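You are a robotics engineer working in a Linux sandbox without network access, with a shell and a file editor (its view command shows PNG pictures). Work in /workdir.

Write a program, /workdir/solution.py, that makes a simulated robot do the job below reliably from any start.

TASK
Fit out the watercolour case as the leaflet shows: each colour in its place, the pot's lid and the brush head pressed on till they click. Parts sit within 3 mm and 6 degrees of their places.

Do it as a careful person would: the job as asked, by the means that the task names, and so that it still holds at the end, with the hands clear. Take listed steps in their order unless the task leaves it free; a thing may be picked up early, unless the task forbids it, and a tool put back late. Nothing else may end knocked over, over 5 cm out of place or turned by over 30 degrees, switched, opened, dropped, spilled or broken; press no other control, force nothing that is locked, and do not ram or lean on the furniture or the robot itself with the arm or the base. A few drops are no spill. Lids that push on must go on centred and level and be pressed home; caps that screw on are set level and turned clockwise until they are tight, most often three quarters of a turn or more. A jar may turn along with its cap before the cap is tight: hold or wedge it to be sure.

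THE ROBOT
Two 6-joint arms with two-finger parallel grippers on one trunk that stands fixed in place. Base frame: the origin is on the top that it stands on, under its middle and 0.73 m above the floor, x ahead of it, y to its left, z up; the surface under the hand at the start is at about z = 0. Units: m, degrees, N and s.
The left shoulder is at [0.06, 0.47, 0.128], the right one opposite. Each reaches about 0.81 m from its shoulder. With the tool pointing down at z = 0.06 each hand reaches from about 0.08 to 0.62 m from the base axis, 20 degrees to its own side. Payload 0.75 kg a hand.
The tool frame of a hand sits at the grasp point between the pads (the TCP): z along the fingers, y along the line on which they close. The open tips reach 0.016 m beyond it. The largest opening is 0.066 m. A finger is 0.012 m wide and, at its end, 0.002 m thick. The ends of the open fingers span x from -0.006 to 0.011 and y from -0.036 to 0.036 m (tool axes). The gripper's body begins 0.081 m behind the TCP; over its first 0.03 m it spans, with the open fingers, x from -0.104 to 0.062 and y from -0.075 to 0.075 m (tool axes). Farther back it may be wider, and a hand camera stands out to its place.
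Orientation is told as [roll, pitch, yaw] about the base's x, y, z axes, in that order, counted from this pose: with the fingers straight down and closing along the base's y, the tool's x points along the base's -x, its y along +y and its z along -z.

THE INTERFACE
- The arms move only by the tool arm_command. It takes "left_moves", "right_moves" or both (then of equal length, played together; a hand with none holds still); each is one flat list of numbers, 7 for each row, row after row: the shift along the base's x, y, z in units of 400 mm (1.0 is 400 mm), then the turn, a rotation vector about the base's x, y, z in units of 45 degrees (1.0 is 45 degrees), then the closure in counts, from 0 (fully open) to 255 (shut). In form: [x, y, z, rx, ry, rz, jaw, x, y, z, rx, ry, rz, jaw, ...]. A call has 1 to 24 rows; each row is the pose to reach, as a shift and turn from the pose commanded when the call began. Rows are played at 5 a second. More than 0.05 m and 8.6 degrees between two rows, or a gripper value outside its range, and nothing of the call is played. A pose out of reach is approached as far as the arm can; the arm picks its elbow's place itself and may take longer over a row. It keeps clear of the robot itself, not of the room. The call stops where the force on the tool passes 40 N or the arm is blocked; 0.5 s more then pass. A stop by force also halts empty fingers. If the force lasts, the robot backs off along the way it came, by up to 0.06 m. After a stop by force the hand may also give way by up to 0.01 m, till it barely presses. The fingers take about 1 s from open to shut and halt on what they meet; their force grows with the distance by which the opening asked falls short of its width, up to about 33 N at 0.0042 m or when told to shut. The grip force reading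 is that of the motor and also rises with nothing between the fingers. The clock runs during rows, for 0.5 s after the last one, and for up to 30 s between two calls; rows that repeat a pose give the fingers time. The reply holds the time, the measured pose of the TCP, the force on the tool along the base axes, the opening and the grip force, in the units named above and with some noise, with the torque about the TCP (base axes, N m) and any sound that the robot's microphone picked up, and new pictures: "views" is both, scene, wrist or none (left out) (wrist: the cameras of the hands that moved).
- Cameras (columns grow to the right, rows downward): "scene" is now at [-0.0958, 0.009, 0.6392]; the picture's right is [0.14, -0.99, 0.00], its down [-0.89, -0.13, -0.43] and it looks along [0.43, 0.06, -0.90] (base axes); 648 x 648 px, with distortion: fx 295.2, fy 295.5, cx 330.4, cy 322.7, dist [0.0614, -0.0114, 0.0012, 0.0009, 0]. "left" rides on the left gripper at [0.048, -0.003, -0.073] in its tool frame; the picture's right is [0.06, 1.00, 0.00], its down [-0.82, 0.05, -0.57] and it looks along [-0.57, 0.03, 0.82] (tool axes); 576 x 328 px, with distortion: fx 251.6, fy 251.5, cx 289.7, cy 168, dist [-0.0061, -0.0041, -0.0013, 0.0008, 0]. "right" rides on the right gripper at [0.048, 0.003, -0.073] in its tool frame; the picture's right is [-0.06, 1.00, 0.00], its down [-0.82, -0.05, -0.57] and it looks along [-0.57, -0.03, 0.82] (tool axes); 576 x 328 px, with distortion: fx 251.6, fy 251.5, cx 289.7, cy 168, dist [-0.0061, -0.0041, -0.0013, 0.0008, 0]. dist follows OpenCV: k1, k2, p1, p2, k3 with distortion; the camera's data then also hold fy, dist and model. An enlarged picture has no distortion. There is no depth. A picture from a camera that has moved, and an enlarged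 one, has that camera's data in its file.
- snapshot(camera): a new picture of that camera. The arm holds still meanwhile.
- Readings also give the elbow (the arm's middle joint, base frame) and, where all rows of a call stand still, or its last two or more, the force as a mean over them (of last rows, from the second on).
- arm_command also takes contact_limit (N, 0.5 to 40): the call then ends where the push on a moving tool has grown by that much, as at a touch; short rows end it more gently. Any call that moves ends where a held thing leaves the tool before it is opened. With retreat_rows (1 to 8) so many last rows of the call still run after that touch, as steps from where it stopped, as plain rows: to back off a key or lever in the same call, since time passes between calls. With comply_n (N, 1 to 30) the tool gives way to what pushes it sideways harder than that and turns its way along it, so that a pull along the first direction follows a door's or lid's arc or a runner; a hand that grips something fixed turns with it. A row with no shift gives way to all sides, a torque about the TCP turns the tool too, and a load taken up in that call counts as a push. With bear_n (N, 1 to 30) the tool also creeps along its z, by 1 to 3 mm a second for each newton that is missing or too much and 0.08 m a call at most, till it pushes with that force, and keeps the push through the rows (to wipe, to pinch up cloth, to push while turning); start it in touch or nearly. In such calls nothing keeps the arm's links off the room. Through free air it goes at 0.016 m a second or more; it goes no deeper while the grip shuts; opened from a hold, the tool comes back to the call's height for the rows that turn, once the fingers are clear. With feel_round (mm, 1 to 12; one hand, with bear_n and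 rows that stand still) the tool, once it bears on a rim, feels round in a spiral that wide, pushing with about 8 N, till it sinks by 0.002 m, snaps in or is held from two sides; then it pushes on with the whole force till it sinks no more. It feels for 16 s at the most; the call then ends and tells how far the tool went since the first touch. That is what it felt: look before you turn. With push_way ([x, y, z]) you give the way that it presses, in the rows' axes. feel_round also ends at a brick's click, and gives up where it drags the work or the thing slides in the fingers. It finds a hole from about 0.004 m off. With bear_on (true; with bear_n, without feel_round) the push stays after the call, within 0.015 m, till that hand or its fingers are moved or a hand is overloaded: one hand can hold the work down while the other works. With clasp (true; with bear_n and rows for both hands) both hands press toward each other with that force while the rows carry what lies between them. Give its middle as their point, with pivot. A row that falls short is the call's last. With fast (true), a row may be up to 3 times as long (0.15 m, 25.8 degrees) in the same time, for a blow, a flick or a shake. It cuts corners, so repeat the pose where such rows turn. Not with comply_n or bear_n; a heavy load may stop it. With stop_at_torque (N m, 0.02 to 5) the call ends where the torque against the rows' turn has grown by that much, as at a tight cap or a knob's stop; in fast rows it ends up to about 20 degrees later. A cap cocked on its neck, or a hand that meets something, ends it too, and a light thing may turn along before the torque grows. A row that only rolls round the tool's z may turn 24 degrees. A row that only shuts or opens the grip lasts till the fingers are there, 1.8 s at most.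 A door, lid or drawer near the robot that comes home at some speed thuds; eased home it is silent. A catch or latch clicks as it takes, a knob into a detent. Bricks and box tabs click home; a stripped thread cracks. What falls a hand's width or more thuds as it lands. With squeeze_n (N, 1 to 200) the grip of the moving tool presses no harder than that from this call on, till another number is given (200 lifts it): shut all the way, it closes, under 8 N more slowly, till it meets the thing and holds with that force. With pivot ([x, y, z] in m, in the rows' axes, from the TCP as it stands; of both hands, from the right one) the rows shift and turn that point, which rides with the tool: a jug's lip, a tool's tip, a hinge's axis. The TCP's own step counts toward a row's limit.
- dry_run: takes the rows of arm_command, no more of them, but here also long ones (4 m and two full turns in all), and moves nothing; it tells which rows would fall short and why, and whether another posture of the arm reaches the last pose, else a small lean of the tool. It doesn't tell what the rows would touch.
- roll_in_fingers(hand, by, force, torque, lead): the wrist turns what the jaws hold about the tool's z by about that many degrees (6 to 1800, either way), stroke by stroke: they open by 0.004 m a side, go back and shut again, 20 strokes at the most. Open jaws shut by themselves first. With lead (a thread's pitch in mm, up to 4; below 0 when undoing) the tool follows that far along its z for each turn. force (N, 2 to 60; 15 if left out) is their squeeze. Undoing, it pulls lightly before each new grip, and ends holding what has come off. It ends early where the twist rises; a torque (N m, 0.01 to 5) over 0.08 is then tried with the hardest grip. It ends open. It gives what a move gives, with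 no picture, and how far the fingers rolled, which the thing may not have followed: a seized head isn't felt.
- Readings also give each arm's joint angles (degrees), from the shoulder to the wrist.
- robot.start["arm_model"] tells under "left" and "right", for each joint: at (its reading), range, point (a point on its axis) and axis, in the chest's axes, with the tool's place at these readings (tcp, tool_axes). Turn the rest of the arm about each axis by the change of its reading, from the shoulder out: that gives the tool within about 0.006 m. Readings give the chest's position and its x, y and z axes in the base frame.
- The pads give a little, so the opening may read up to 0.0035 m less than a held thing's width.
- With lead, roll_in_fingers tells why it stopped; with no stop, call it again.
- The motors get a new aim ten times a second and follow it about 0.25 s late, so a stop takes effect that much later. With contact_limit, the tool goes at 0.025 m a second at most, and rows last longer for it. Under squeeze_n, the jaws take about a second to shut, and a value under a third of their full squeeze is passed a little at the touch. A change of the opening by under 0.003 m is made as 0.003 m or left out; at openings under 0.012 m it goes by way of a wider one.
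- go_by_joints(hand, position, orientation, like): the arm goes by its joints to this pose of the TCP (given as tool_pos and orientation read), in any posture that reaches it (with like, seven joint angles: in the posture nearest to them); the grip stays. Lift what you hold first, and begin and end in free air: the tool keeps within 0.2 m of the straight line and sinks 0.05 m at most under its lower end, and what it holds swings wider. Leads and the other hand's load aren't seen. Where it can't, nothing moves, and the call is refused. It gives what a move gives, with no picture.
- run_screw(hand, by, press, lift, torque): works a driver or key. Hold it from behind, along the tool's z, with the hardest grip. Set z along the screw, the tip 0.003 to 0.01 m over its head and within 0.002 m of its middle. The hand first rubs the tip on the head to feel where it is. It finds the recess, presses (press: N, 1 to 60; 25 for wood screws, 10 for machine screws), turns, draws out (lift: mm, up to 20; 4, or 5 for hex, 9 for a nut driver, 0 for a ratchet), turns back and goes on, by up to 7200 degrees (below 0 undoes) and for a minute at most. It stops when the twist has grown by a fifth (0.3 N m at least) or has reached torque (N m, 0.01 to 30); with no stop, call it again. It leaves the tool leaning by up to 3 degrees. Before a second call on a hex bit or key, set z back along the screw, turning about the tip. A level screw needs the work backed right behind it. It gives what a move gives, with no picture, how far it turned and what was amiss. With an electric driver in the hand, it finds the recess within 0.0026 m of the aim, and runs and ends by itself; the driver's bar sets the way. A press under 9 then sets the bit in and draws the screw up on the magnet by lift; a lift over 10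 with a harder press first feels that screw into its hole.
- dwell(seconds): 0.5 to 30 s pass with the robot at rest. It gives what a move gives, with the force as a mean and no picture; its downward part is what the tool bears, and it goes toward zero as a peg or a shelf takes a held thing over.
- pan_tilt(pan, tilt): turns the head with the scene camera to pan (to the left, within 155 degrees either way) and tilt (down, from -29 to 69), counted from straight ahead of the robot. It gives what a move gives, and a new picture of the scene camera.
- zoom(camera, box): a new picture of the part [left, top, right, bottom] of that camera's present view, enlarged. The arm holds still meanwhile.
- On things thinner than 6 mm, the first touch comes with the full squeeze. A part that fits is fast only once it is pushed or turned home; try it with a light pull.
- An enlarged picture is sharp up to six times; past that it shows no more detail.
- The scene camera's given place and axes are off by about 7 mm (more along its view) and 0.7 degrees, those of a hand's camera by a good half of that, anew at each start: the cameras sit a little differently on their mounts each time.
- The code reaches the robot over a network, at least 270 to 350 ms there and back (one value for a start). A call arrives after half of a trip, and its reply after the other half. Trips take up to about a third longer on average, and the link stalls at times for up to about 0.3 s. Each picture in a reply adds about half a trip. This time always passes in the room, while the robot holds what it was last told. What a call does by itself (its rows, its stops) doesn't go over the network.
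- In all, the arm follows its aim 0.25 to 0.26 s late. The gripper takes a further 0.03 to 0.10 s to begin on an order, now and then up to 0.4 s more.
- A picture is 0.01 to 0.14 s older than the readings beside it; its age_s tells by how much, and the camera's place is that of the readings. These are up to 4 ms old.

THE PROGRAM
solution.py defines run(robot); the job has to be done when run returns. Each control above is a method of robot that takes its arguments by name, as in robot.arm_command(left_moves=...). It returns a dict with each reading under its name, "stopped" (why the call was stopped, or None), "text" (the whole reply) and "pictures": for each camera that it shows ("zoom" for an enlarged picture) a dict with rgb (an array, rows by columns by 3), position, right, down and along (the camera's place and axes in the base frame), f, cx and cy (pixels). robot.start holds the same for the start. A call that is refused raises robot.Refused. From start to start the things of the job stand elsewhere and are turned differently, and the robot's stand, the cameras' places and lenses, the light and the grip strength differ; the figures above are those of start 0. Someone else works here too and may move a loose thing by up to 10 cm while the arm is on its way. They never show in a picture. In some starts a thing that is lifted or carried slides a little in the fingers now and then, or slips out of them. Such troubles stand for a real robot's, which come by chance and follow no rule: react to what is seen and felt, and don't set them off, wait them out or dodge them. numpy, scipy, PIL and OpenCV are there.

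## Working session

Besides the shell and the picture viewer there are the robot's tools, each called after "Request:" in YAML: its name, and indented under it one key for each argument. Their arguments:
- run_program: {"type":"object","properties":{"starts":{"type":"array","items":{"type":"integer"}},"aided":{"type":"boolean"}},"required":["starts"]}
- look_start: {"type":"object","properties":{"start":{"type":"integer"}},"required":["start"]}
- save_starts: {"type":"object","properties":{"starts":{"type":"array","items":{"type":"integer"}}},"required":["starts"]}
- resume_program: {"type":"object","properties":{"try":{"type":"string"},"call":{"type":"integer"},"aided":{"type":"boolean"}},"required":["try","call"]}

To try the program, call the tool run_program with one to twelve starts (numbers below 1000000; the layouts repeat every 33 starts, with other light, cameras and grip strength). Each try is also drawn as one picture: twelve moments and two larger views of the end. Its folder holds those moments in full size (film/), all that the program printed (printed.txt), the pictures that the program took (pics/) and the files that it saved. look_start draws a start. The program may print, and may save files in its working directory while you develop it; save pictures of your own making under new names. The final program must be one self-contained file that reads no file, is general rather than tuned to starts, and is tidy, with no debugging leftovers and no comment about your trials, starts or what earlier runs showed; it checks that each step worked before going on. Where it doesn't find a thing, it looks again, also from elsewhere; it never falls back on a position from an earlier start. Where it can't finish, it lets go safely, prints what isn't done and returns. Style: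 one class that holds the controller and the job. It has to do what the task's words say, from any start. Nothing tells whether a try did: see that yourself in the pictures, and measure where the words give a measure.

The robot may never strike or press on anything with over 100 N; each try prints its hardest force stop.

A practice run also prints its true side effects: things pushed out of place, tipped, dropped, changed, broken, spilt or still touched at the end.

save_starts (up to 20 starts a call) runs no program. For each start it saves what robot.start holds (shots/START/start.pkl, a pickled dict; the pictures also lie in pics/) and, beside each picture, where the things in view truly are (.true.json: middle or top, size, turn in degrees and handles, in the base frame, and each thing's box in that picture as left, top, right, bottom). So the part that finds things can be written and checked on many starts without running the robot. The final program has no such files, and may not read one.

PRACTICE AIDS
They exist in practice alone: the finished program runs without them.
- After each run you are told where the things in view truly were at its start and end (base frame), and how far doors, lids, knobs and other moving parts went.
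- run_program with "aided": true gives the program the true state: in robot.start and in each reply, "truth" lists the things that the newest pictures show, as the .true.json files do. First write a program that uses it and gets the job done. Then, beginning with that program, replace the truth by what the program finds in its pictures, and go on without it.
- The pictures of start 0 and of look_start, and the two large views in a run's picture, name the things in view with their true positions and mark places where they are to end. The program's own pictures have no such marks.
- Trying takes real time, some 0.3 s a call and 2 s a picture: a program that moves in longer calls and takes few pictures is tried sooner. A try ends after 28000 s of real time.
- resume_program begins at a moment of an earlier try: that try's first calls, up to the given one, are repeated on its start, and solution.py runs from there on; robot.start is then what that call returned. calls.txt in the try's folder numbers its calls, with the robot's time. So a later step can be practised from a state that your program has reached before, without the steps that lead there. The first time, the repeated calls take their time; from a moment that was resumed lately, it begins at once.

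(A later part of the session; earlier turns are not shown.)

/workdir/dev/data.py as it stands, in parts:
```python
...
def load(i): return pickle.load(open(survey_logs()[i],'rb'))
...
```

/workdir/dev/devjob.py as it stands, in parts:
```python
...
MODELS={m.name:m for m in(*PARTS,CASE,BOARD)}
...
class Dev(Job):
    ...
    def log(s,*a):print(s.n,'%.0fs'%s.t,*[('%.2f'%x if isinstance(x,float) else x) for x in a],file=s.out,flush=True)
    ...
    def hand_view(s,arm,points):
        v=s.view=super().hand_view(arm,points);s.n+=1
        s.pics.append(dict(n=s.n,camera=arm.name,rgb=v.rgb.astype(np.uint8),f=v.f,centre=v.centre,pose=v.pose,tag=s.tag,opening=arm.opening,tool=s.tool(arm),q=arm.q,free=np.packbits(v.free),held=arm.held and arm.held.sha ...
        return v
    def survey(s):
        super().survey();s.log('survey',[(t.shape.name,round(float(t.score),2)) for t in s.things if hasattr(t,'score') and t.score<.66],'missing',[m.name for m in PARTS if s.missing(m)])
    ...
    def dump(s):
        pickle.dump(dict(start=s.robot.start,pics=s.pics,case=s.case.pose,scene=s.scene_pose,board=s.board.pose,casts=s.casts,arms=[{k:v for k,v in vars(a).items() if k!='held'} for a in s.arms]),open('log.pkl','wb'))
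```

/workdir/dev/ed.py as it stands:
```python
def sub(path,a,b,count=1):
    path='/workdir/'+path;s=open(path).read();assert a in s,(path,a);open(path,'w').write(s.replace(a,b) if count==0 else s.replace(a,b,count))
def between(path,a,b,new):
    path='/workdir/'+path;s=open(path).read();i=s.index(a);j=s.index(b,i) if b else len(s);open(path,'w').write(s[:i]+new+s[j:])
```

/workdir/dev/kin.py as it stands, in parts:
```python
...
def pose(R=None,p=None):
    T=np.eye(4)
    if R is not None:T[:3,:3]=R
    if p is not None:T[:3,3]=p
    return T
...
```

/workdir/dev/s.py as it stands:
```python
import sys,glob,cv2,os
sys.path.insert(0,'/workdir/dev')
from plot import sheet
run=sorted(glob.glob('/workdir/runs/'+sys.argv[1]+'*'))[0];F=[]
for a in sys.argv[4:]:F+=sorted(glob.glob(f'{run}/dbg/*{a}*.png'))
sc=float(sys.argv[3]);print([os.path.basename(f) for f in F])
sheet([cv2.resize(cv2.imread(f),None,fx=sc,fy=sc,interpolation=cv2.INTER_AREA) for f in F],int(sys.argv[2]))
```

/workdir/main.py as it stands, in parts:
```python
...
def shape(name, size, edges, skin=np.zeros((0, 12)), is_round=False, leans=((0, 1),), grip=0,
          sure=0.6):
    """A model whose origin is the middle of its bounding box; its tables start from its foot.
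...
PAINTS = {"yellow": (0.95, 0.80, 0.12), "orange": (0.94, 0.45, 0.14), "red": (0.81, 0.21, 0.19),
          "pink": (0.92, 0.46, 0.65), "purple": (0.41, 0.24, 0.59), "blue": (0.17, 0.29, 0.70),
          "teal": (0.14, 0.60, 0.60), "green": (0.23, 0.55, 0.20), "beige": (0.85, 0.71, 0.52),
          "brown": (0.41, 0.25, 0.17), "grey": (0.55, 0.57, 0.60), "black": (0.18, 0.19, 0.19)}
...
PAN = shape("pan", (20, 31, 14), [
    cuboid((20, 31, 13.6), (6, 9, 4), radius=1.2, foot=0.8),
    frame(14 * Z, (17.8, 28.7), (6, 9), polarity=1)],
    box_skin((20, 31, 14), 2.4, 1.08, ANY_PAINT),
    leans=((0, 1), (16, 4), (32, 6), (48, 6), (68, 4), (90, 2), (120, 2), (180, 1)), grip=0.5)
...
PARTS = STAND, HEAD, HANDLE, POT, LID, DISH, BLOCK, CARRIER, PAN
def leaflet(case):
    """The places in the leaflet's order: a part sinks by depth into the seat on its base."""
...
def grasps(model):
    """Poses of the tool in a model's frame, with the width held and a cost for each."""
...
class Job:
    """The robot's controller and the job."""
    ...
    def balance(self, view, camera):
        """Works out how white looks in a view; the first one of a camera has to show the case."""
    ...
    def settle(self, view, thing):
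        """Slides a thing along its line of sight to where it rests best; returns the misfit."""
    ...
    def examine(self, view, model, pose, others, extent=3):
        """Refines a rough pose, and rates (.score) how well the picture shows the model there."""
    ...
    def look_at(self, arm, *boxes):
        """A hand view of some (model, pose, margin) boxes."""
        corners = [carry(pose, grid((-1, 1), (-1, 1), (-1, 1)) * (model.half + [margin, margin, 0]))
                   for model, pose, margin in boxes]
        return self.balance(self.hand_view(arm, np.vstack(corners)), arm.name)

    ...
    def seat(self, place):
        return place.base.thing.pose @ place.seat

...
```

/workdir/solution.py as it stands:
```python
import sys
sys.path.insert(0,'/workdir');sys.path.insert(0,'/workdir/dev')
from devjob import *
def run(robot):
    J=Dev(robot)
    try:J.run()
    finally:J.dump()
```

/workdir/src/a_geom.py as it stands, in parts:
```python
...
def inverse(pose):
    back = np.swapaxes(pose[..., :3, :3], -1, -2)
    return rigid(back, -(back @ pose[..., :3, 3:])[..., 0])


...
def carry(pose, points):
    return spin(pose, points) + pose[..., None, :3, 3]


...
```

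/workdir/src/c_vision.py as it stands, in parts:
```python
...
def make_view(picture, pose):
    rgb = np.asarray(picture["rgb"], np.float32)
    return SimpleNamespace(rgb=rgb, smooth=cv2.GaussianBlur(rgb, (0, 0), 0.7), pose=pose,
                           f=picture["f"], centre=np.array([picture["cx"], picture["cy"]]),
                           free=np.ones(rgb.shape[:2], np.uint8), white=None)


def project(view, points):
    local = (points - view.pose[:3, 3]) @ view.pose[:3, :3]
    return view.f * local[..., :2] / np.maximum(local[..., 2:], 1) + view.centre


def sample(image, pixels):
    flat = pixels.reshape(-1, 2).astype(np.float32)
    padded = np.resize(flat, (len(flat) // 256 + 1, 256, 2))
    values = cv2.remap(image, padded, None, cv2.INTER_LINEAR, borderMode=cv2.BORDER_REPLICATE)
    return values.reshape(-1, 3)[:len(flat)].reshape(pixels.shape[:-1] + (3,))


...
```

```bash
cd /workdir && ls -l --time-style=full-iso runs/023_start1/ | cut -c30- ; cat > dev/l.sh <<'EOF'
#!/bin/bash
# l.sh RUN [grep pattern]
grep -E "${2:-.}" /workdir/runs/$1*/log.txt -h | sed 's/  */ /g; s/\[ /[/g; s/ \]/]/g; s/stopped in row [0-9]* //; s/; the commanded pose.*//; s/\. / /g; s/\.\]/]/g' | cut -c1-${3:-150}
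EOF
chmod +x dev/l.sh; dev/l.sh 023 "plan|TROUBLE|CHECK|BEAR" 120 | awk '$1>57' | head -150
```

```text
60564 1970-01-01 00:00:00.000000000 +0000 calls.txt
20480 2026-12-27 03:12:54.225812769 +0000 dbg
 4096 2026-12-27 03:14:59.105818739 +0000 film
76954 1970-01-01 00:00:00.000000000 +0000 film.png
57672 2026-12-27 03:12:59.881813039 +0000 log.pkl
55461 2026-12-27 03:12:59.427303841 +0000 log.txt
61440 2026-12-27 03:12:54.160124812 +0000 pics
 2144 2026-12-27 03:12:59.901813040 +0000 printed.txt
  166 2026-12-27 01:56:29.472770406 +0000 solution.py
58 828s TROUBLE the pan is not where it was
58 837s == plan yellow left final 2.79 lean [25 8] [350 492 16] [428 177 44]
59 866s TROUBLE the pan is not where it was
59 875s == plan yellow left final 2.79 lean [25 8] [350 492 16] [428 177 44]
60 904s TROUBLE the pan is not where it was
60 912s == plan orange left final 2.33 lean [0 0] [214 322 19] [428 151 44]
67 980s CHECK orange True 0.78 [-0.24 -0.08 -0.16 -0.24 0.71 -0.16]
67 980s == plan red left final 1.75 lean [0 0] [548 405 7] [427 125 44]
74 1043s BEAR 10 {'feel_round': 3} 9s [-1.98 2.56 -0.45 -0.69 -0.95 -0.59] f [1 -0 10] [[-0.0034, 0.0043, -0.0052]] (lef
76 1054s CHECK red False 0.68 [3.94 -2.83 10.31 -3.72 1.65 0.05]
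76 1054s == plan red left final 1.69 lean [4 0] [431 122 54] [427 125 44]
77 1058s TROUBLE the pan is not where it was
77 1068s == plan red left final 1.90 lean [1 0] [431 122 48] [427 125 44]
84 1150s BEAR 10 {'feel_round': 3} 9s [-2.38 1.96 -0.57 -0.74 -1.2 0.01] f [2 -1 10] [[-0.004, 0.0037, -0.0053]] (left h
86 1160s CHECK red False 0.58 [3.91 -0.32 14.19 0.99 0.12 -0.19]
86 1160s == plan red left final 1.72 lean [1 0] [431 125 58] [427 125 44]
87 1164s TROUBLE the pan is not where it was
87 1174s == plan red left final 1.89 lean [1 0] [431 122 48] [427 125 44]
88 1205s TROUBLE the pan is not where it was
88 1214s == plan red left final 1.89 lean [1 0] [431 122 48] [427 125 44]
89 1246s TROUBLE the pan is not where it was
89 1256s == plan pink left stage 8.37 lean [0 0] [253 506 7] [409 270 19]
90 1295s TROUBLE the pan is not where it was
90 1303s == plan pink left stage 8.36 lean [0 0] [253 506 7] [412 273 19]
91 1342s TROUBLE the pan is not where it was
91 1350s == plan pink left stage 8.36 lean [0 0] [253 506 7] [413 270 19]
92 1389s TROUBLE the pan is not where it was
92 1398s == plan pink left stage 8.39 lean [0 0] [253 506 7] [410 270 19]
94 1466s == plan pink left final 1.79 lean [0 0] [410 270 19] [427 99 44]
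95 1471s TROUBLE the pan is not where it was
95 1480s == plan pink left final 1.78 lean [0 0] [409 268 19] [427 99 44]
96 1511s TROUBLE the pan is not where it was
96 1519s == plan purple left final 2.14 lean [7 7] [399 459 19] [426 73 44]
105 1605s CHECK purple True 0.87 [0.39 -0.26 -0.27 -0.26 -0.06 -0.08]
105 1605s == plan blue left final 2.40 lean [8 7] [398 341 19] [427 46 44]
106 1616s TROUBLE the pan is not where it was
106 1625s == plan blue left final 2.44 lean [8 7] [398 341 19] [427 46 44]
113 1729s BEAR 10 {'feel_round': 3} 17s [0.41 0.41 3.51 -1.7 0.29 -4.67] f [-4 -2 10] [[0.0008, 0.0019, -0.0011]] None
115 1766s BEAR 10 {'feel_round': 3} 17s [8.31 9.82 3.14 -0.72 -1.9 2.33] f [-1 -0 10] [[-0.0029, 0.0017, -0.001]] None
117 1804s BEAR 10 {'feel_round': 3} 17s [1.38 3.07 0.11 -2.24 -0.92 0.88] f [0 -1 10] [[-0.0006, 0.0051, -0.0046]] None
119 1813s CHECK blue False 0.66 [-0.59 0.95 -0.54 -6.24 -1.03 0.31]
119 1813s == plan blue left final 4.06 lean [14 7] [426 47 43] [426 47 44]
126 1876s BEAR 10 {'feel_round': 3} 17s [0.1 -0.86 4.27 -1.73 -1.1 0.66] f [0 -0 10] [[-0.0013, 0.0007, -0.0005]] None
130 1894s CHECK blue True 0.87 [0.03 -0.44 -0.37 -0.46 -0.16 -0.22]
130 1894s == plan teal left final 2.57 lean [0 0] [231 390 19] [367 179 44]
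137 1952s BEAR 10 {'feel_round': 3} 9s [-1.59 1.71 0.21 -0.82 -1.35 0.13] f [1 -1 10] [[-0.0037, 0.0033, -0.005]] (left 
139 1961s CHECK teal False 0.62 [1.16 1.3 5.18 -0.93 -0.23 -1.31]
139 1961s == plan teal left final 1.35 lean [1 0] [369 179 49] [367 178 44]
140 1966s TROUBLE the pan is not where it was
184 2347s TROUBLE the teal is not found within reach
228 2748s TROUBLE the teal is not found within reach
272 3142s TROUBLE the teal is not found within reach
316 3536s TROUBLE the teal is not found within reach
360 3948s == plan green left final 1.89 lean [0 0] [302 446 19] [367 152 44]
367 4004s BEAR 10 {'feel_round': 3} 9s [-1.37 1.03 -1.19 -1.01 -1.52 -0.33] f [1 -1 10] [[-0.0044, 0.0035, -0.0053]] (le
369 4014s CHECK green False 0.72 [0.39 0.24 -0.5 2.65 -5.84 0.17]
369 4014s == plan green left final 2.81 lean [6 0] [368 152 43] [367 152 44]
370 4018s TROUBLE the pan is not where it was
414 4449s == plan green left final 1.42 lean [1 0] [364 152 48] [367 152 44]
421 4519s BEAR 10 {'feel_round': 3} 17s [2.33 -3.26 4.55 -0.77 -0.7 0.74] f [-0 -0 10] [[0.001, -0.0017, -0.0002]] None
423 4547s BEAR 10 {'feel_round': 3} 7s [-1.52 2.35 -0.37 -0.54 -0.58 0.24] f [1 -1 10] [[-0.0029, 0.0039, -0.0051]] (lef
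425 4556s CHECK green False 0.85 [2.45 -1.72 4.73 -0.86 -0.37 0.24]
425 4556s == plan green left final 1.43 lean [1 0] [370 150 49] [367 152 44]
432 4613s BEAR 10 {'feel_round': 3} 10s [-1.78 1.97 -0.18 -0.03 -0.67 -0.88] f [1 -0 10] [[-0.0033, 0.0039, -0.0049]] (l
434 4623s CHECK green True 0.83 [0.07 0.48 -0.08 -0.22 -0.53 0.08]
434 4623s == plan beige left final 1.50 lean [0 0] [332 253 19] [367 126 44]
435 4631s TROUBLE the pan is not where it was
435 4639s == plan beige left final 1.50 lean [0 0] [332 253 19] [367 126 44]
436 4678s TROUBLE the pan is not where it was
436 4686s == plan beige left final 1.50 lean [0 0] [332 253 19] [367 126 44]
437 4724s TROUBLE the pan is not where it was
437 4732s == plan beige left final 1.50 lean [0 0] [332 253 19] [367 126 44]
438 4768s TROUBLE the pan is not where it was
438 4776s == plan beige left final 1.50 lean [0 0] [332 253 19] [367 126 44]
439 4809s TROUBLE the pan is not where it was
439 4817s == plan beige left final 1.50 lean [0 0] [332 253 19] [367 126 44]
440 4848s TROUBLE the pan is not where it was
440 4856s == plan brown left final 1.51 lean [0 0] [446 462 19] [367 100 44]
447 4960s BEAR 10 {'feel_round': 3} 17s [1.75 -0.2 3.06 0.74 -0.23 0.56] f [-2 4 10] [[0.0008, -0.0002, -0.0012]] None
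451 4989s CHECK brown True 0.67 [0.28 0.71 0.13 1.93 1.4 -0.16]
451 4989s == plan grey left final 1.62 lean [0 0] [500 397 19] [367 74 44]
458 5053s BEAR 10 {'feel_round': 3} 6s [-2.08 1.68 -0.36 -1.31 -0.5 0.53] f [1 -1 10] [[-0.0028, 0.0032, -0.0053]] (left
460 5063s CHECK grey False 0.67 [7.44 -2.64 8.91 3.17 -0.44 0.36]
460 5063s == plan grey left final 1.84 lean [4 8] [374 71 53] [367 74 44]
467 5124s BEAR 10 {'feel_round': 3} 7s [-0.39 1.56 -0.34 -0.58 0.17 -0.11] f [-1 0 10] [[-0.0019, 0.0035, -0.0051]] (lef
469 5134s CHECK grey False 0.60 [0.3 2.37 3.89 2.58 0.45 0.11]
469 5134s == plan grey left final 1.97 lean [3 0] [367 76 48] [366 73 44]
470 5138s == plan grey left final 2.40 lean [0 0] [369 101 46] [366 73 44]
477 5210s TROUBLE (left hand): the force on the tool passed its limit at 45 N (the readings are from after the stop)
478 5243s == plan grey left final 1.75 lean [1 0] [362 74 49] [366 74 44]
479 5272s TROUBLE the pan is not where it was
479 5282s == plan grey left final 1.76 lean [1 0] [362 74 49] [366 74 44]
486 5375s BEAR 10 {'feel_round': 3} 17s [2.75 -2.83 3.29 -0.88 -0.77 0.3] f [-0 -0 10] [[0.0008, -0.0001, -0.0017]] None
488 5395s BEAR 10 {'feel_round': 3} 7s [-2.27 1.96 -0.86 -0.9 -1.21 0.56] f [1 -1 10] [[-0.0033, 0.0035, -0.0052]] (left
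490 5405s CHECK grey False 0.68 [4.72 -4.85 9.41 -1.77 -0.08 -0.64]
490 5405s == plan black left final 2.33 lean [0 0] [170 217 7] [366 48 44]
497 5452s BEAR 10 {'feel_round': 3} 7s [-0.19 0.99 -1.16 -0.68 -0.5 0.09] f [1 -1 10] [[-0.002, 0.0035, -0.0051]] (left 
499 5462s CHECK black False 0.56 [3.4 -4.37 11.47 -2 0.51 -0.49]
499 5462s == plan black left final 2.32 lean [2 0] [370 43 56] [366 47 44]
500 5467s == plan black left final 2.38 lean [1 0] [373 40 49] [366 47 44]
507 5514s CHECK black False 0.65 [-0.08 -0.09 -0.59 4.41 3.13 -1.02]
507 5514s == plan black left final 4.56 lean [5 0] [366 47 44] [366 47 44]
508 5524s == plan black left final 2.50 lean [1 0] [368 45 48] [366 47 44]
515 5591s BEAR 10 {'feel_round': 3} 17s [-0.36 0.76 -1.85 -0.66 -0.16 0.17] f [-1 1 10] [[-0.0005, 0.0008, -0.005]] None
517 5599s CHECK black True 0.78 [0.21 -0 -0.41 -0.69 -0.27 -1.02]
517 5599s == plan dish left final 7.31 lean [30 30] [324 -143 21] [309 164 37]
526 5673s CHECK dish True 0.81 [-0.06 -0.48 1.76 -1.28 -1.6 -0.04]
526 5673s == plan block left final 1.15 lean [0 0] [213 135 23] [308 87 38]
527 5687s TROUBLE the fingers closed to 21 mm on the block
528 5713s == plan block left final 1.62 lean [0 0] [180 105 11] [308 87 38]
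529 5757s TROUBLE the fingers closed to 22 mm on the block
530 5784s == plan block left final 1.15 lean [0 0] [170 104 11] [308 87 38]
531 5822s TROUBLE the fingers closed to 21 mm on the block
532 5848s == plan block left final 1.16 lean [0 0] [164 104 11] [308 87 38]
533 5886s TROUBLE the fingers closed to 21 mm on the block
```

```bash
cd /workdir && dev/l.sh 023 . 260 | awk '($1>=60 && $1<=76)||($1>=97&&$1<=105)||($1>=131&&$1<=139)' | grep -v survey; grep -h BEAR runs/023*/log.txt | sed 's/.*\]\] //' | cut -c1-200 | sort | uniq -c
```

```text
60 904s refind 0.40 [0 0 0 0 0 0]
60 904s TROUBLE the pan is not where it was
60 912s == plan orange left final 2.33 lean [0 0] [214 322 19] [428 151 44]
61 941s refind 0.82 [1.08 0.78 -0.63 -0.43 -0.79 0.2]
61 952s took 30.00 31.00
62 955s grasp 0.77 [0.71 0.07 0.49 0.02 -0.49 0.02]
63 955s reg 0.16 0.62 [1.85 -1.34 -0.71 -0.08 -0.03 -0.02] base [-0.09 0.14 0.01]
64 962s grasp 0.76 [0.08 -0.03 -0.09 -0.02 0.19 0.05]
65 962s reg 0.19 0.62 [2.34 -1.73 -1.33 -0.14 -0.1 -0.14] base [0.2 0.03 -0.04]
65 972s lower -1.50 [-0.18 0.02 7.37 0.09] -> [-1.04 0.99 -0.05 0.4 -0.08 0.2] f [-2 2 4]
65 974s lower -5.50 [-1.04 0.99 -0.05 0.2] -> [-0.83 0.97 -0.14 0.3 -0.08 0.2] f [-2 1 10]
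66 980s reg 0.26 0.72 [1.68 -1.94 -1.18 0.01 0.02 -0.07] base [-0.38 0.04 0.09]
67 980s CHECK orange True 0.78 [-0.24 -0.08 -0.16 -0.24 0.71 -0.16]
67 980s == plan red left final 1.75 lean [0 0] [548 405 7] [427 125 44]
68 988s refind 0.84 [0.9 3.66 -1.68 -0.08 -0.96 -0.09]
68 997s took 30.00 31.00
69 1002s grasp 0.75 [0.12 0.09 0.05 -0.02 -0.63 0.03]
70 1002s reg 0.16 0.68 [1.85 -2.14 -1.42 -0.04 -0.06 -0.11] base [0.26 0.05 -0]
71 1009s grasp 0.75 [0.06 0.01 -0.11 -0.02 0.05 0.07]
72 1009s reg 0.13 0.71 [1.91 -2.02 -1.64 -0.07 -0.05 -0.13] base [0.09 -0.02 -0.02]
72 1027s lower -1.50 [-0.78 0.76 6.56 0] -> [0.08 0.26 3.71 0.12 0.05 0.19] f [1 -0 12]
73 1028s grasp 0.74 [0 -0.02 -0 0 0 0]
74 1028s reg 0.14 0.72 [1.92 -1.91 -1.22 -0.09 -0.02 -0.13] base [0.06 -0.02 -0.04]
74 1034s lower -1.50 [0.49 0.08 7.29 0.12] -> [1.11 -1.6 4.99 -0.58 -0.45 -0.49] f [-1 0 10]
74 1043s STOPPED (left hand): it sank and bears again, or is held from two sides
74 1043s BEAR 10 {'feel_round': 3} 9s [-1.98 2.56 -0.45 -0.69 -0.95 -0.59] f [1 -0 10] [[-0.0034, 0.0043, -0.0052]] (left hand): it sank and bears again, or is held from two sides
74 1045s lower -5.50 [-1.98 2.56 -0.45 -0.59] -> [2.96 -2.56 8.51 -0.9 -1.03 -0.31] f [-7 6 -1]
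75 1054s reg 0.28 0.72 [1.5 -2.16 -0.58 -0.1 0.02 -0.1] base [-0.31 0.04 0.03]
76 1054s CHECK red False 0.68 [3.94 -2.83 10.31 -3.72 1.65 0.05]
76 1054s == plan red left final 1.69 lean [4 0] [431 122 54] [427 125 44]
97 1550s refind 0.67 [0.34 2.72 -0.91 0.02 -0.14 -0.14]
97 1559s took 30.00 31.00
98 1564s grasp 0.75 [0.38 0.09 0.25 -0.01 -0.56 -0.04]
99 1564s reg 0.12 0.51 [0.78 -1.83 -0.49 -0.08 -0.09 0.11] base [0.02 -0.41 0.08]
100 1569s grasp 0.78 [0.03 0.02 -0.07 -0.02 0.04 0]
101 1569s reg 0.28 0.40 [2.83 -1.75 -0.55 -0.08 -0.24 -0.02] base [0.62 -0.01 0.25]
101 1576s lower -1.50 [-0.07 0.29 8.39 -0.16] -> [2.08 -1.49 5.13 -0.68 -0.36 0.22] f [3 -2 10]
102 1579s grasp 0.76 [-0.16 -0.07 0.06 0.12 -0.94 -0.13]
103 1579s reg 0.35 0.61 [3.06 -1.64 -0.75 -0.1 -0.11 -0.06] base [-0.74 -0.08 -0.33]
103 1597s lower -1.50 [0.88 0.89 7.9 0.11] -> [1.9 0.02 -0.04 -0.22 0.01 0.23] f [2 0 6]
103 1599s lower -5.50 [1.9 0.02 -0.04 0.23] -> [1.97 -0.01 -0.18 -0.33 -0.18 0.26] f [4 -1 12]
104 1605s reg 0.36 0.71 [2.85 -1.22 -0.77 -0.01 -0.14 0.01] base [0.4 -0.39 0.23]
105 1605s CHECK purple True 0.87 [0.39 -0.26 -0.27 -0.26 -0.06 -0.08]
105 1605s == plan blue left final 2.40 lean [8 7] [398 341 19] [427 46 44]
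131 1901s refind 0.88 [0.8 1.11 -0.76 -0.23 -0.96 0.07]
131 1910s took 30.00 31.00
132 1913s grasp 0.76 [0.03 0.08 0.64 0.01 -0.33 -0.19]
133 1913s reg 0.44 0.61 [-0.02 -1.24 -1.24 0.23 -0.12 -0.54] base [-0.08 0.06 0.12]
134 1917s grasp 0.76 [0.17 -0.02 -0.39 0.01 -0.01 -0.01]
135 1917s reg 0.49 0.65 [0.15 -1.07 -0.99 0.34 -0.15 -0.69] base [-0.11 -0.09 0]
135 1929s lower -1.50 [0.05 -0.08 7.38 -0.12] -> [2.28 -2.24 5.11 -0.34 -0.38 0.24] f [2 -1 13]
136 1930s grasp 0.75 [0.04 -0.02 -0.1 0.06 -0.02 0]
137 1930s reg 0.50 0.66 [-0.22 -1.15 -0.87 0.4 -0.18 -0.69] base [-0.02 -0.04 -0.1]
137 1942s lower -1.50 [0.41 -0.32 7.37 -0.04] -> [1.76 -1.06 5.25 -0.58 -0.38 -0.05] f [1 0 13]
137 1952s STOPPED (left hand): it sank and bears again, or is held from two sides
137 1952s BEAR 10 {'feel_round': 3} 9s [-1.59 1.71 0.21 -0.82 -1.35 0.13] f [1 -1 10] [[-0.0037, 0.0033, -0.005]] (left hand): it sank and bears again, or is held from two sides
137 1953s lower -5.50 [-1.59 1.71 0.21 0.13] -> [1.19 -0.28 5.08 -0.69 -0.47 0.15] f [-9 7 3]
138 1961s reg 0.51 0.68 [-0.31 -1.28 -0.69 0.36 -0.22 -0.71] base [0.29 -0.7 -0.07]
139 1961s CHECK teal False 0.62 [1.16 1.3 5.18 -0.93 -0.23 -1.31]
139 1961s == plan teal left final 1.35 lean [1 0] [369 179 49] [367 178 44]
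     11 None
     10 stopped in row 5 (left hand): it sank and bears again, or is held from two sides; the commanded pose is now the measured one
```

```bash
cd /workdir && ls -l --time-style=full-iso runs/023_start1/dbg | awk '{print $7,$9}' | sed -n '2p;12p;45,47p;60,66p' ; ls -l --time-style=full-iso runs/019_start*/D.pkl runs/018*/D.pkl runs/019*/solution.py runs/018*/solution.py runs/022*/solution.py runs/022*/D.pkl| awk '{print $7,$9}'; python3 dev/s.py 023 3 0.75 055_refind 077_refind 090_refind 095_refind 106_refind 435_refind
```

```text
01:57:52.161597542 017_refind.png
01:59:51.533603249 027_register.png
02:07:38.429625569 060_refind.png
02:08:12.829627214 061_refind.png
02:08:20.725627591 062_grasp.png
02:09:26.209630722 075_register.png
02:09:26.713630746 076_check.png
02:09:28.865630849 077_refind.png
02:10:07.757632708 078_refind.png
02:10:15.973633101 079_grasp.png
02:10:16.717633137 080_register.png
02:10:18.969633244 081_grasp.png
01:30:18.503863873 runs/018_start1/D.pkl
01:23:31.598727098 runs/018_start1/solution.py
01:34:35.208618412 runs/019_start1/D.pkl
01:33:10.872341802 runs/019_start1/solution.py
01:34:33.660905746 runs/019_start2/D.pkl
01:33:09.954404904 runs/019_start2/solution.py
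01:34:36.616541280 runs/019_start3/D.pkl
01:33:10.082907275 runs/019_start3/solution.py
01:52:24.522670742 runs/022_start1/D.pkl
01:47:55.752734254 runs/022_start1/solution.py
['055_refind.png', '077_refind.png', '090_refind.png', '095_refind.png', '106_refind.png', '435_refind.png']
```

View /tmp/a.png

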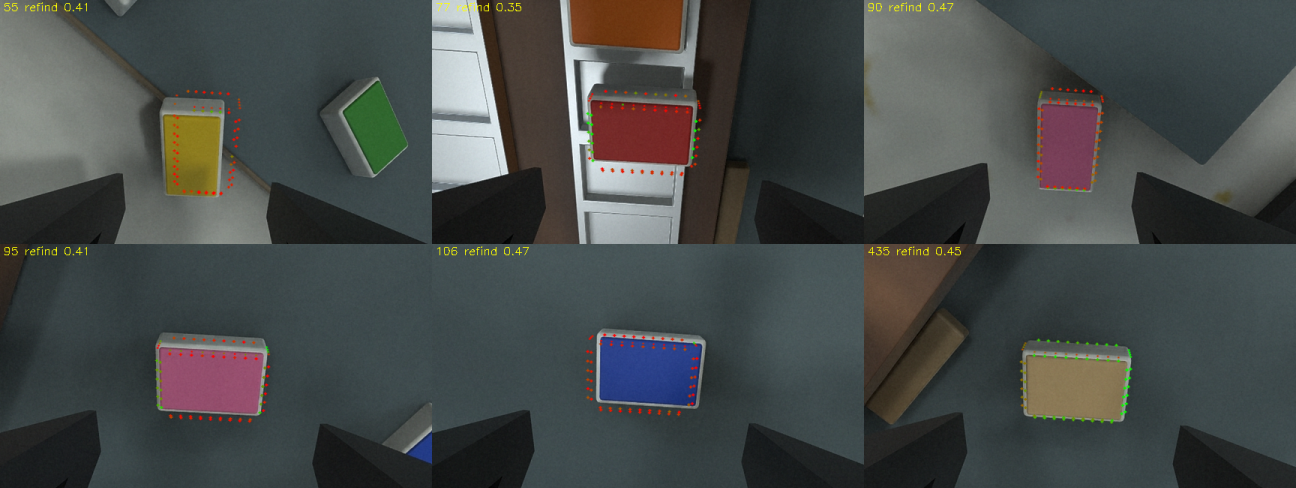

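```bash
cd /workdir && ls runs/023_start1/pics | wc -l; ls runs/023_start1/pics | sed -n '1,12p;200,204p'; du -sh runs/023_start1/*; tail -3 runs/023_start1/printed.txt | cut -c1-200; python3 -c "
import pickle;d=pickle.load(open('runs/023_start1/log.pkl','rb'));print(d.keys(),len(d['pics']))"; ls -l runs/014_start1/log.pkl; cat runs/023_start1/pics/$(ls runs/023_start1/pics | sed -n 201p) | head -c 600; df -h /workdir | tail -1; free -g | head -2
```

```text
1674
000_left.json
000_left.png
000_right.json
000_right.png
000_scene.json
000_scene.png
004_scene.json
004_scene.png
005_zoom.json
005_zoom.png
006_zoom.json
006_zoom.png
1175_zoom.png
1178_zoom.json
1178_zoom.png
1181_zoom.json
1181_zoom.png
60K	runs/023_start1/calls.txt
128M	runs/023_start1/dbg
2.0M	runs/023_start1/film
956K	runs/023_start1/film.png
304M	runs/023_start1/log.pkl
60K	runs/023_start1/log.txt
315M	runs/023_start1/pics
4.0K	runs/023_start1/printed.txt
4.0K	runs/023_start1/solution.py
  File "/workdir/main.py", line 772, in play
    raise RuntimeError(reply["stopped"])
RuntimeError: stopped in row 1 (left hand): the held thing left the tool; the commanded pose is now the measured one
dict_keys(['start', 'pics', 'case', 'scene', 'board', 'casts', 'arms']) 534
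-rw-r--r-- 1 agent agent 28958911 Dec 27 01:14 runs/014_start1/log.pkl
{"position": [0.1891, -0.3151, 0.2305], "right": [-0.9938, -0.1101, 0.0151], "down": [-0.0598, 0.6443, 0.7624], "along": [-0.0936, 0.7568, -0.6469], "f": 397.4, "cx": 276.7, "cy": 267.3, "age_s": 0.125}/dev/vda        252G  3.2G   78G   4% /
               total        used        free      shared  buff/cache   available
Mem:               3           0           3           0           0           3
```

```bash
cd /workdir && python3 - <<'EOF'
import sys;sys.path.insert(0,'dev')
from ed import *
sub('dev/devjob.py',"        s.pics.append(dict(n=s.n,","        s.keep(dict(n=s.n,casts=s.casts,drift=arm.drift,placed={p.name:[i for i,t in enumerate(s.things) if t is p.thing] for p in s.places if p.thing},")
sub('dev/devjob.py',"    def survey(s):","    def keep(s,d):pickle.dump(d,open(f'dbg/{s.n:03d}.pkl','wb'))\n    def survey(s):")
import pickle
d=pickle.load(open('runs/023_start1/log.pkl','rb'))
for p in d['pics']:
    p['casts']=d['casts'];pickle.dump(p,open(f"runs/023_start1/dbg/{p['n']:03d}.pkl",'wb'))
d['pics']=[];pickle.dump(d,open('runs/023_start1/log.pkl','wb'))
EOF
cat > dev/off.py <<'EOF'
import sys,glob,os
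os.environ['OMP_NUM_THREADS']=os.environ['OPENBLAS_NUM_THREADS']='1'
sys.path.insert(0,'/workdir');sys.path.insert(0,'/workdir/dev')
from devjob import *
from plot import sheet
def rundir(run):return sorted(glob.glob('/workdir/runs/'+run+'*'))[0]
def load(run,n):
    """An offline job, frozen at hand view n."""
    p=pickle.load(open(f'{rundir(run)}/dbg/{n:03d}.pkl','rb'))
    J=Job.__new__(Job);J.things=[SimpleNamespace(shape=MODELS[m],pose=q) for m,q in p['things']]
    J.board,J.case=J.things[:2];J.places=leaflet(J.case);J.casts=p['casts'];J.grasps={m.name:grasps(m) for m in PARTS} if 0 else None
    for pl in J.places:
        if 'placed' in p:
            if p['placed'].get(pl.name):pl.thing=J.things[p['placed'][pl.name][0]]
        elif pl.base.thing:
            pl.thing=next((t for t in J.things if t.shape is pl.shape and np.linalg.norm((t.pose-J.seat(pl))[:3,3])<1.5),None)
    v=make_view(dict(rgb=p['rgb'],f=p['f'],cx=p['centre'][0],cy=p['centre'][1]),p['pose'])
    v.free=np.unpackbits(p['free'])[:v.free.size].reshape(v.free.shape).copy()
    J.p=p;J.view=v;J.look_at=lambda *a,**k:J.balance(v,p['camera']);J.tool=lambda arm,q=None:arm.drift@inverse(p.get('drift',np.eye(4)))@p['tool']
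    J.arm=SimpleNamespace(name=p['camera'],opening=p['opening'],grasp=p['grasp'],drift=p.get('drift',np.eye(4)),held=None)
    if p['held']:
        c=[t for t in J.things if t.shape.name==p['held'] and all(t is not pl.thing for pl in J.places)]
        J.arm.held=min(c,key=lambda t:np.linalg.norm((t.pose-p['tool'])[:3,3]))
    return J
def nearest(J,name=None):
    T=J.p['tool'];c=[t for t in J.things[2:] if name in(None,t.shape.name)]
    return min(c,key=lambda t:np.linalg.norm((inverse(T)@t.pose)[:3,3]*[1,1,.1]))
def numbers(run,kind):return sorted(int(os.path.basename(f)[:-len(kind)-5]) for f in glob.glob(f'{rundir(run)}/dbg/*_{kind}.png'))
EOF
cat > /tmp/t.py <<'EOF'
import sys;sys.path.insert(0,'/workdir/dev')
from off import *
for n in (55,61,77,90,95,106,435):
    J=load('023',n);t=nearest(J,'pan');v=J.look_at();others=[o for o in J.things if o is not t]
    s=J.examine(v,PAN,t.pose,others,10);m=J.settle(v,SimpleNamespace(shape=PAN,pose=s.pose))
    top=sample(v.smooth,project(v,carry(s.pose,np.array([[0,0,7.],[0,-15.5,0],[0,15.5,0],[10,0,0],[-10,0,0]]))))/v.white
    print(n,'score %.2f match %.2f paint %.2f share %.2f misfit %.1f'%(s.score,s.match,s.paints.max(),s.share,m),list(PAINTS)[s.paints.argmax()],v.white,top.ravel())
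EOF
python3 /tmp/t.py
```

```text
55 score 0.41 match 0.81 paint 0.51 share 0.95 misfit 0.1 yellow [123.51 162.71 178.46] [1.1  0.73 0.16 0.81 0.64 0.56 0.91 0.63 0.18 0.97 0.72 0.51 1.03 0.81 0.71]
61 score 0.82 match 0.87 paint 0.87 share 0.93 misfit 0.0 orange [111.32 146.65 160.85] [1.1  0.41 0.12 1.02 0.77 0.66 1.23 0.85 0.7  1.05 0.82 0.7  1.08 0.4  0.11]
77 score 0.29 match 0.74 paint 0.40 share 1.00 misfit 0.4 brown [327.05 430.85 472.57] [0.37 0.1  0.09 0.33 0.25 0.22 0.36 0.16 0.14 0.18 0.15 0.13 0.36 0.1  0.08]
90 score 0.47 match 0.85 paint 0.48 share 1.00 misfit 0.0 pink [110.16 145.12 159.18] [1.09 0.44 0.55 0.56 0.43 0.37 1.07 0.44 0.55 0.91 0.7  0.61 0.94 0.73 0.67]
95 score 0.41 match 0.83 paint 0.43 share 1.00 misfit 0.0 pink [122.71 161.66 177.31] [1.19 0.48 0.6  1.29 1.   0.9  1.04 0.76 0.68 0.81 0.65 0.59 1.22 0.49 0.61]
106 score 0.47 match 0.89 paint 0.45 share 1.00 misfit 0.0 blue [132.87 175.04 191.99] [0.33 0.37 0.72 0.96 0.76 0.72 1.32 1.06 0.97 0.75 0.63 0.57 0.27 0.32 0.6 ]
435 score 0.45 match 0.82 paint 0.48 share 1.00 misfit 0.0 beige [126.37 166.48 182.6 ] [1.11 0.74 0.48 1.07 0.82 0.7  1.18 0.93 0.82 1.09 0.72 0.47 0.64 0.52 0.46]
```

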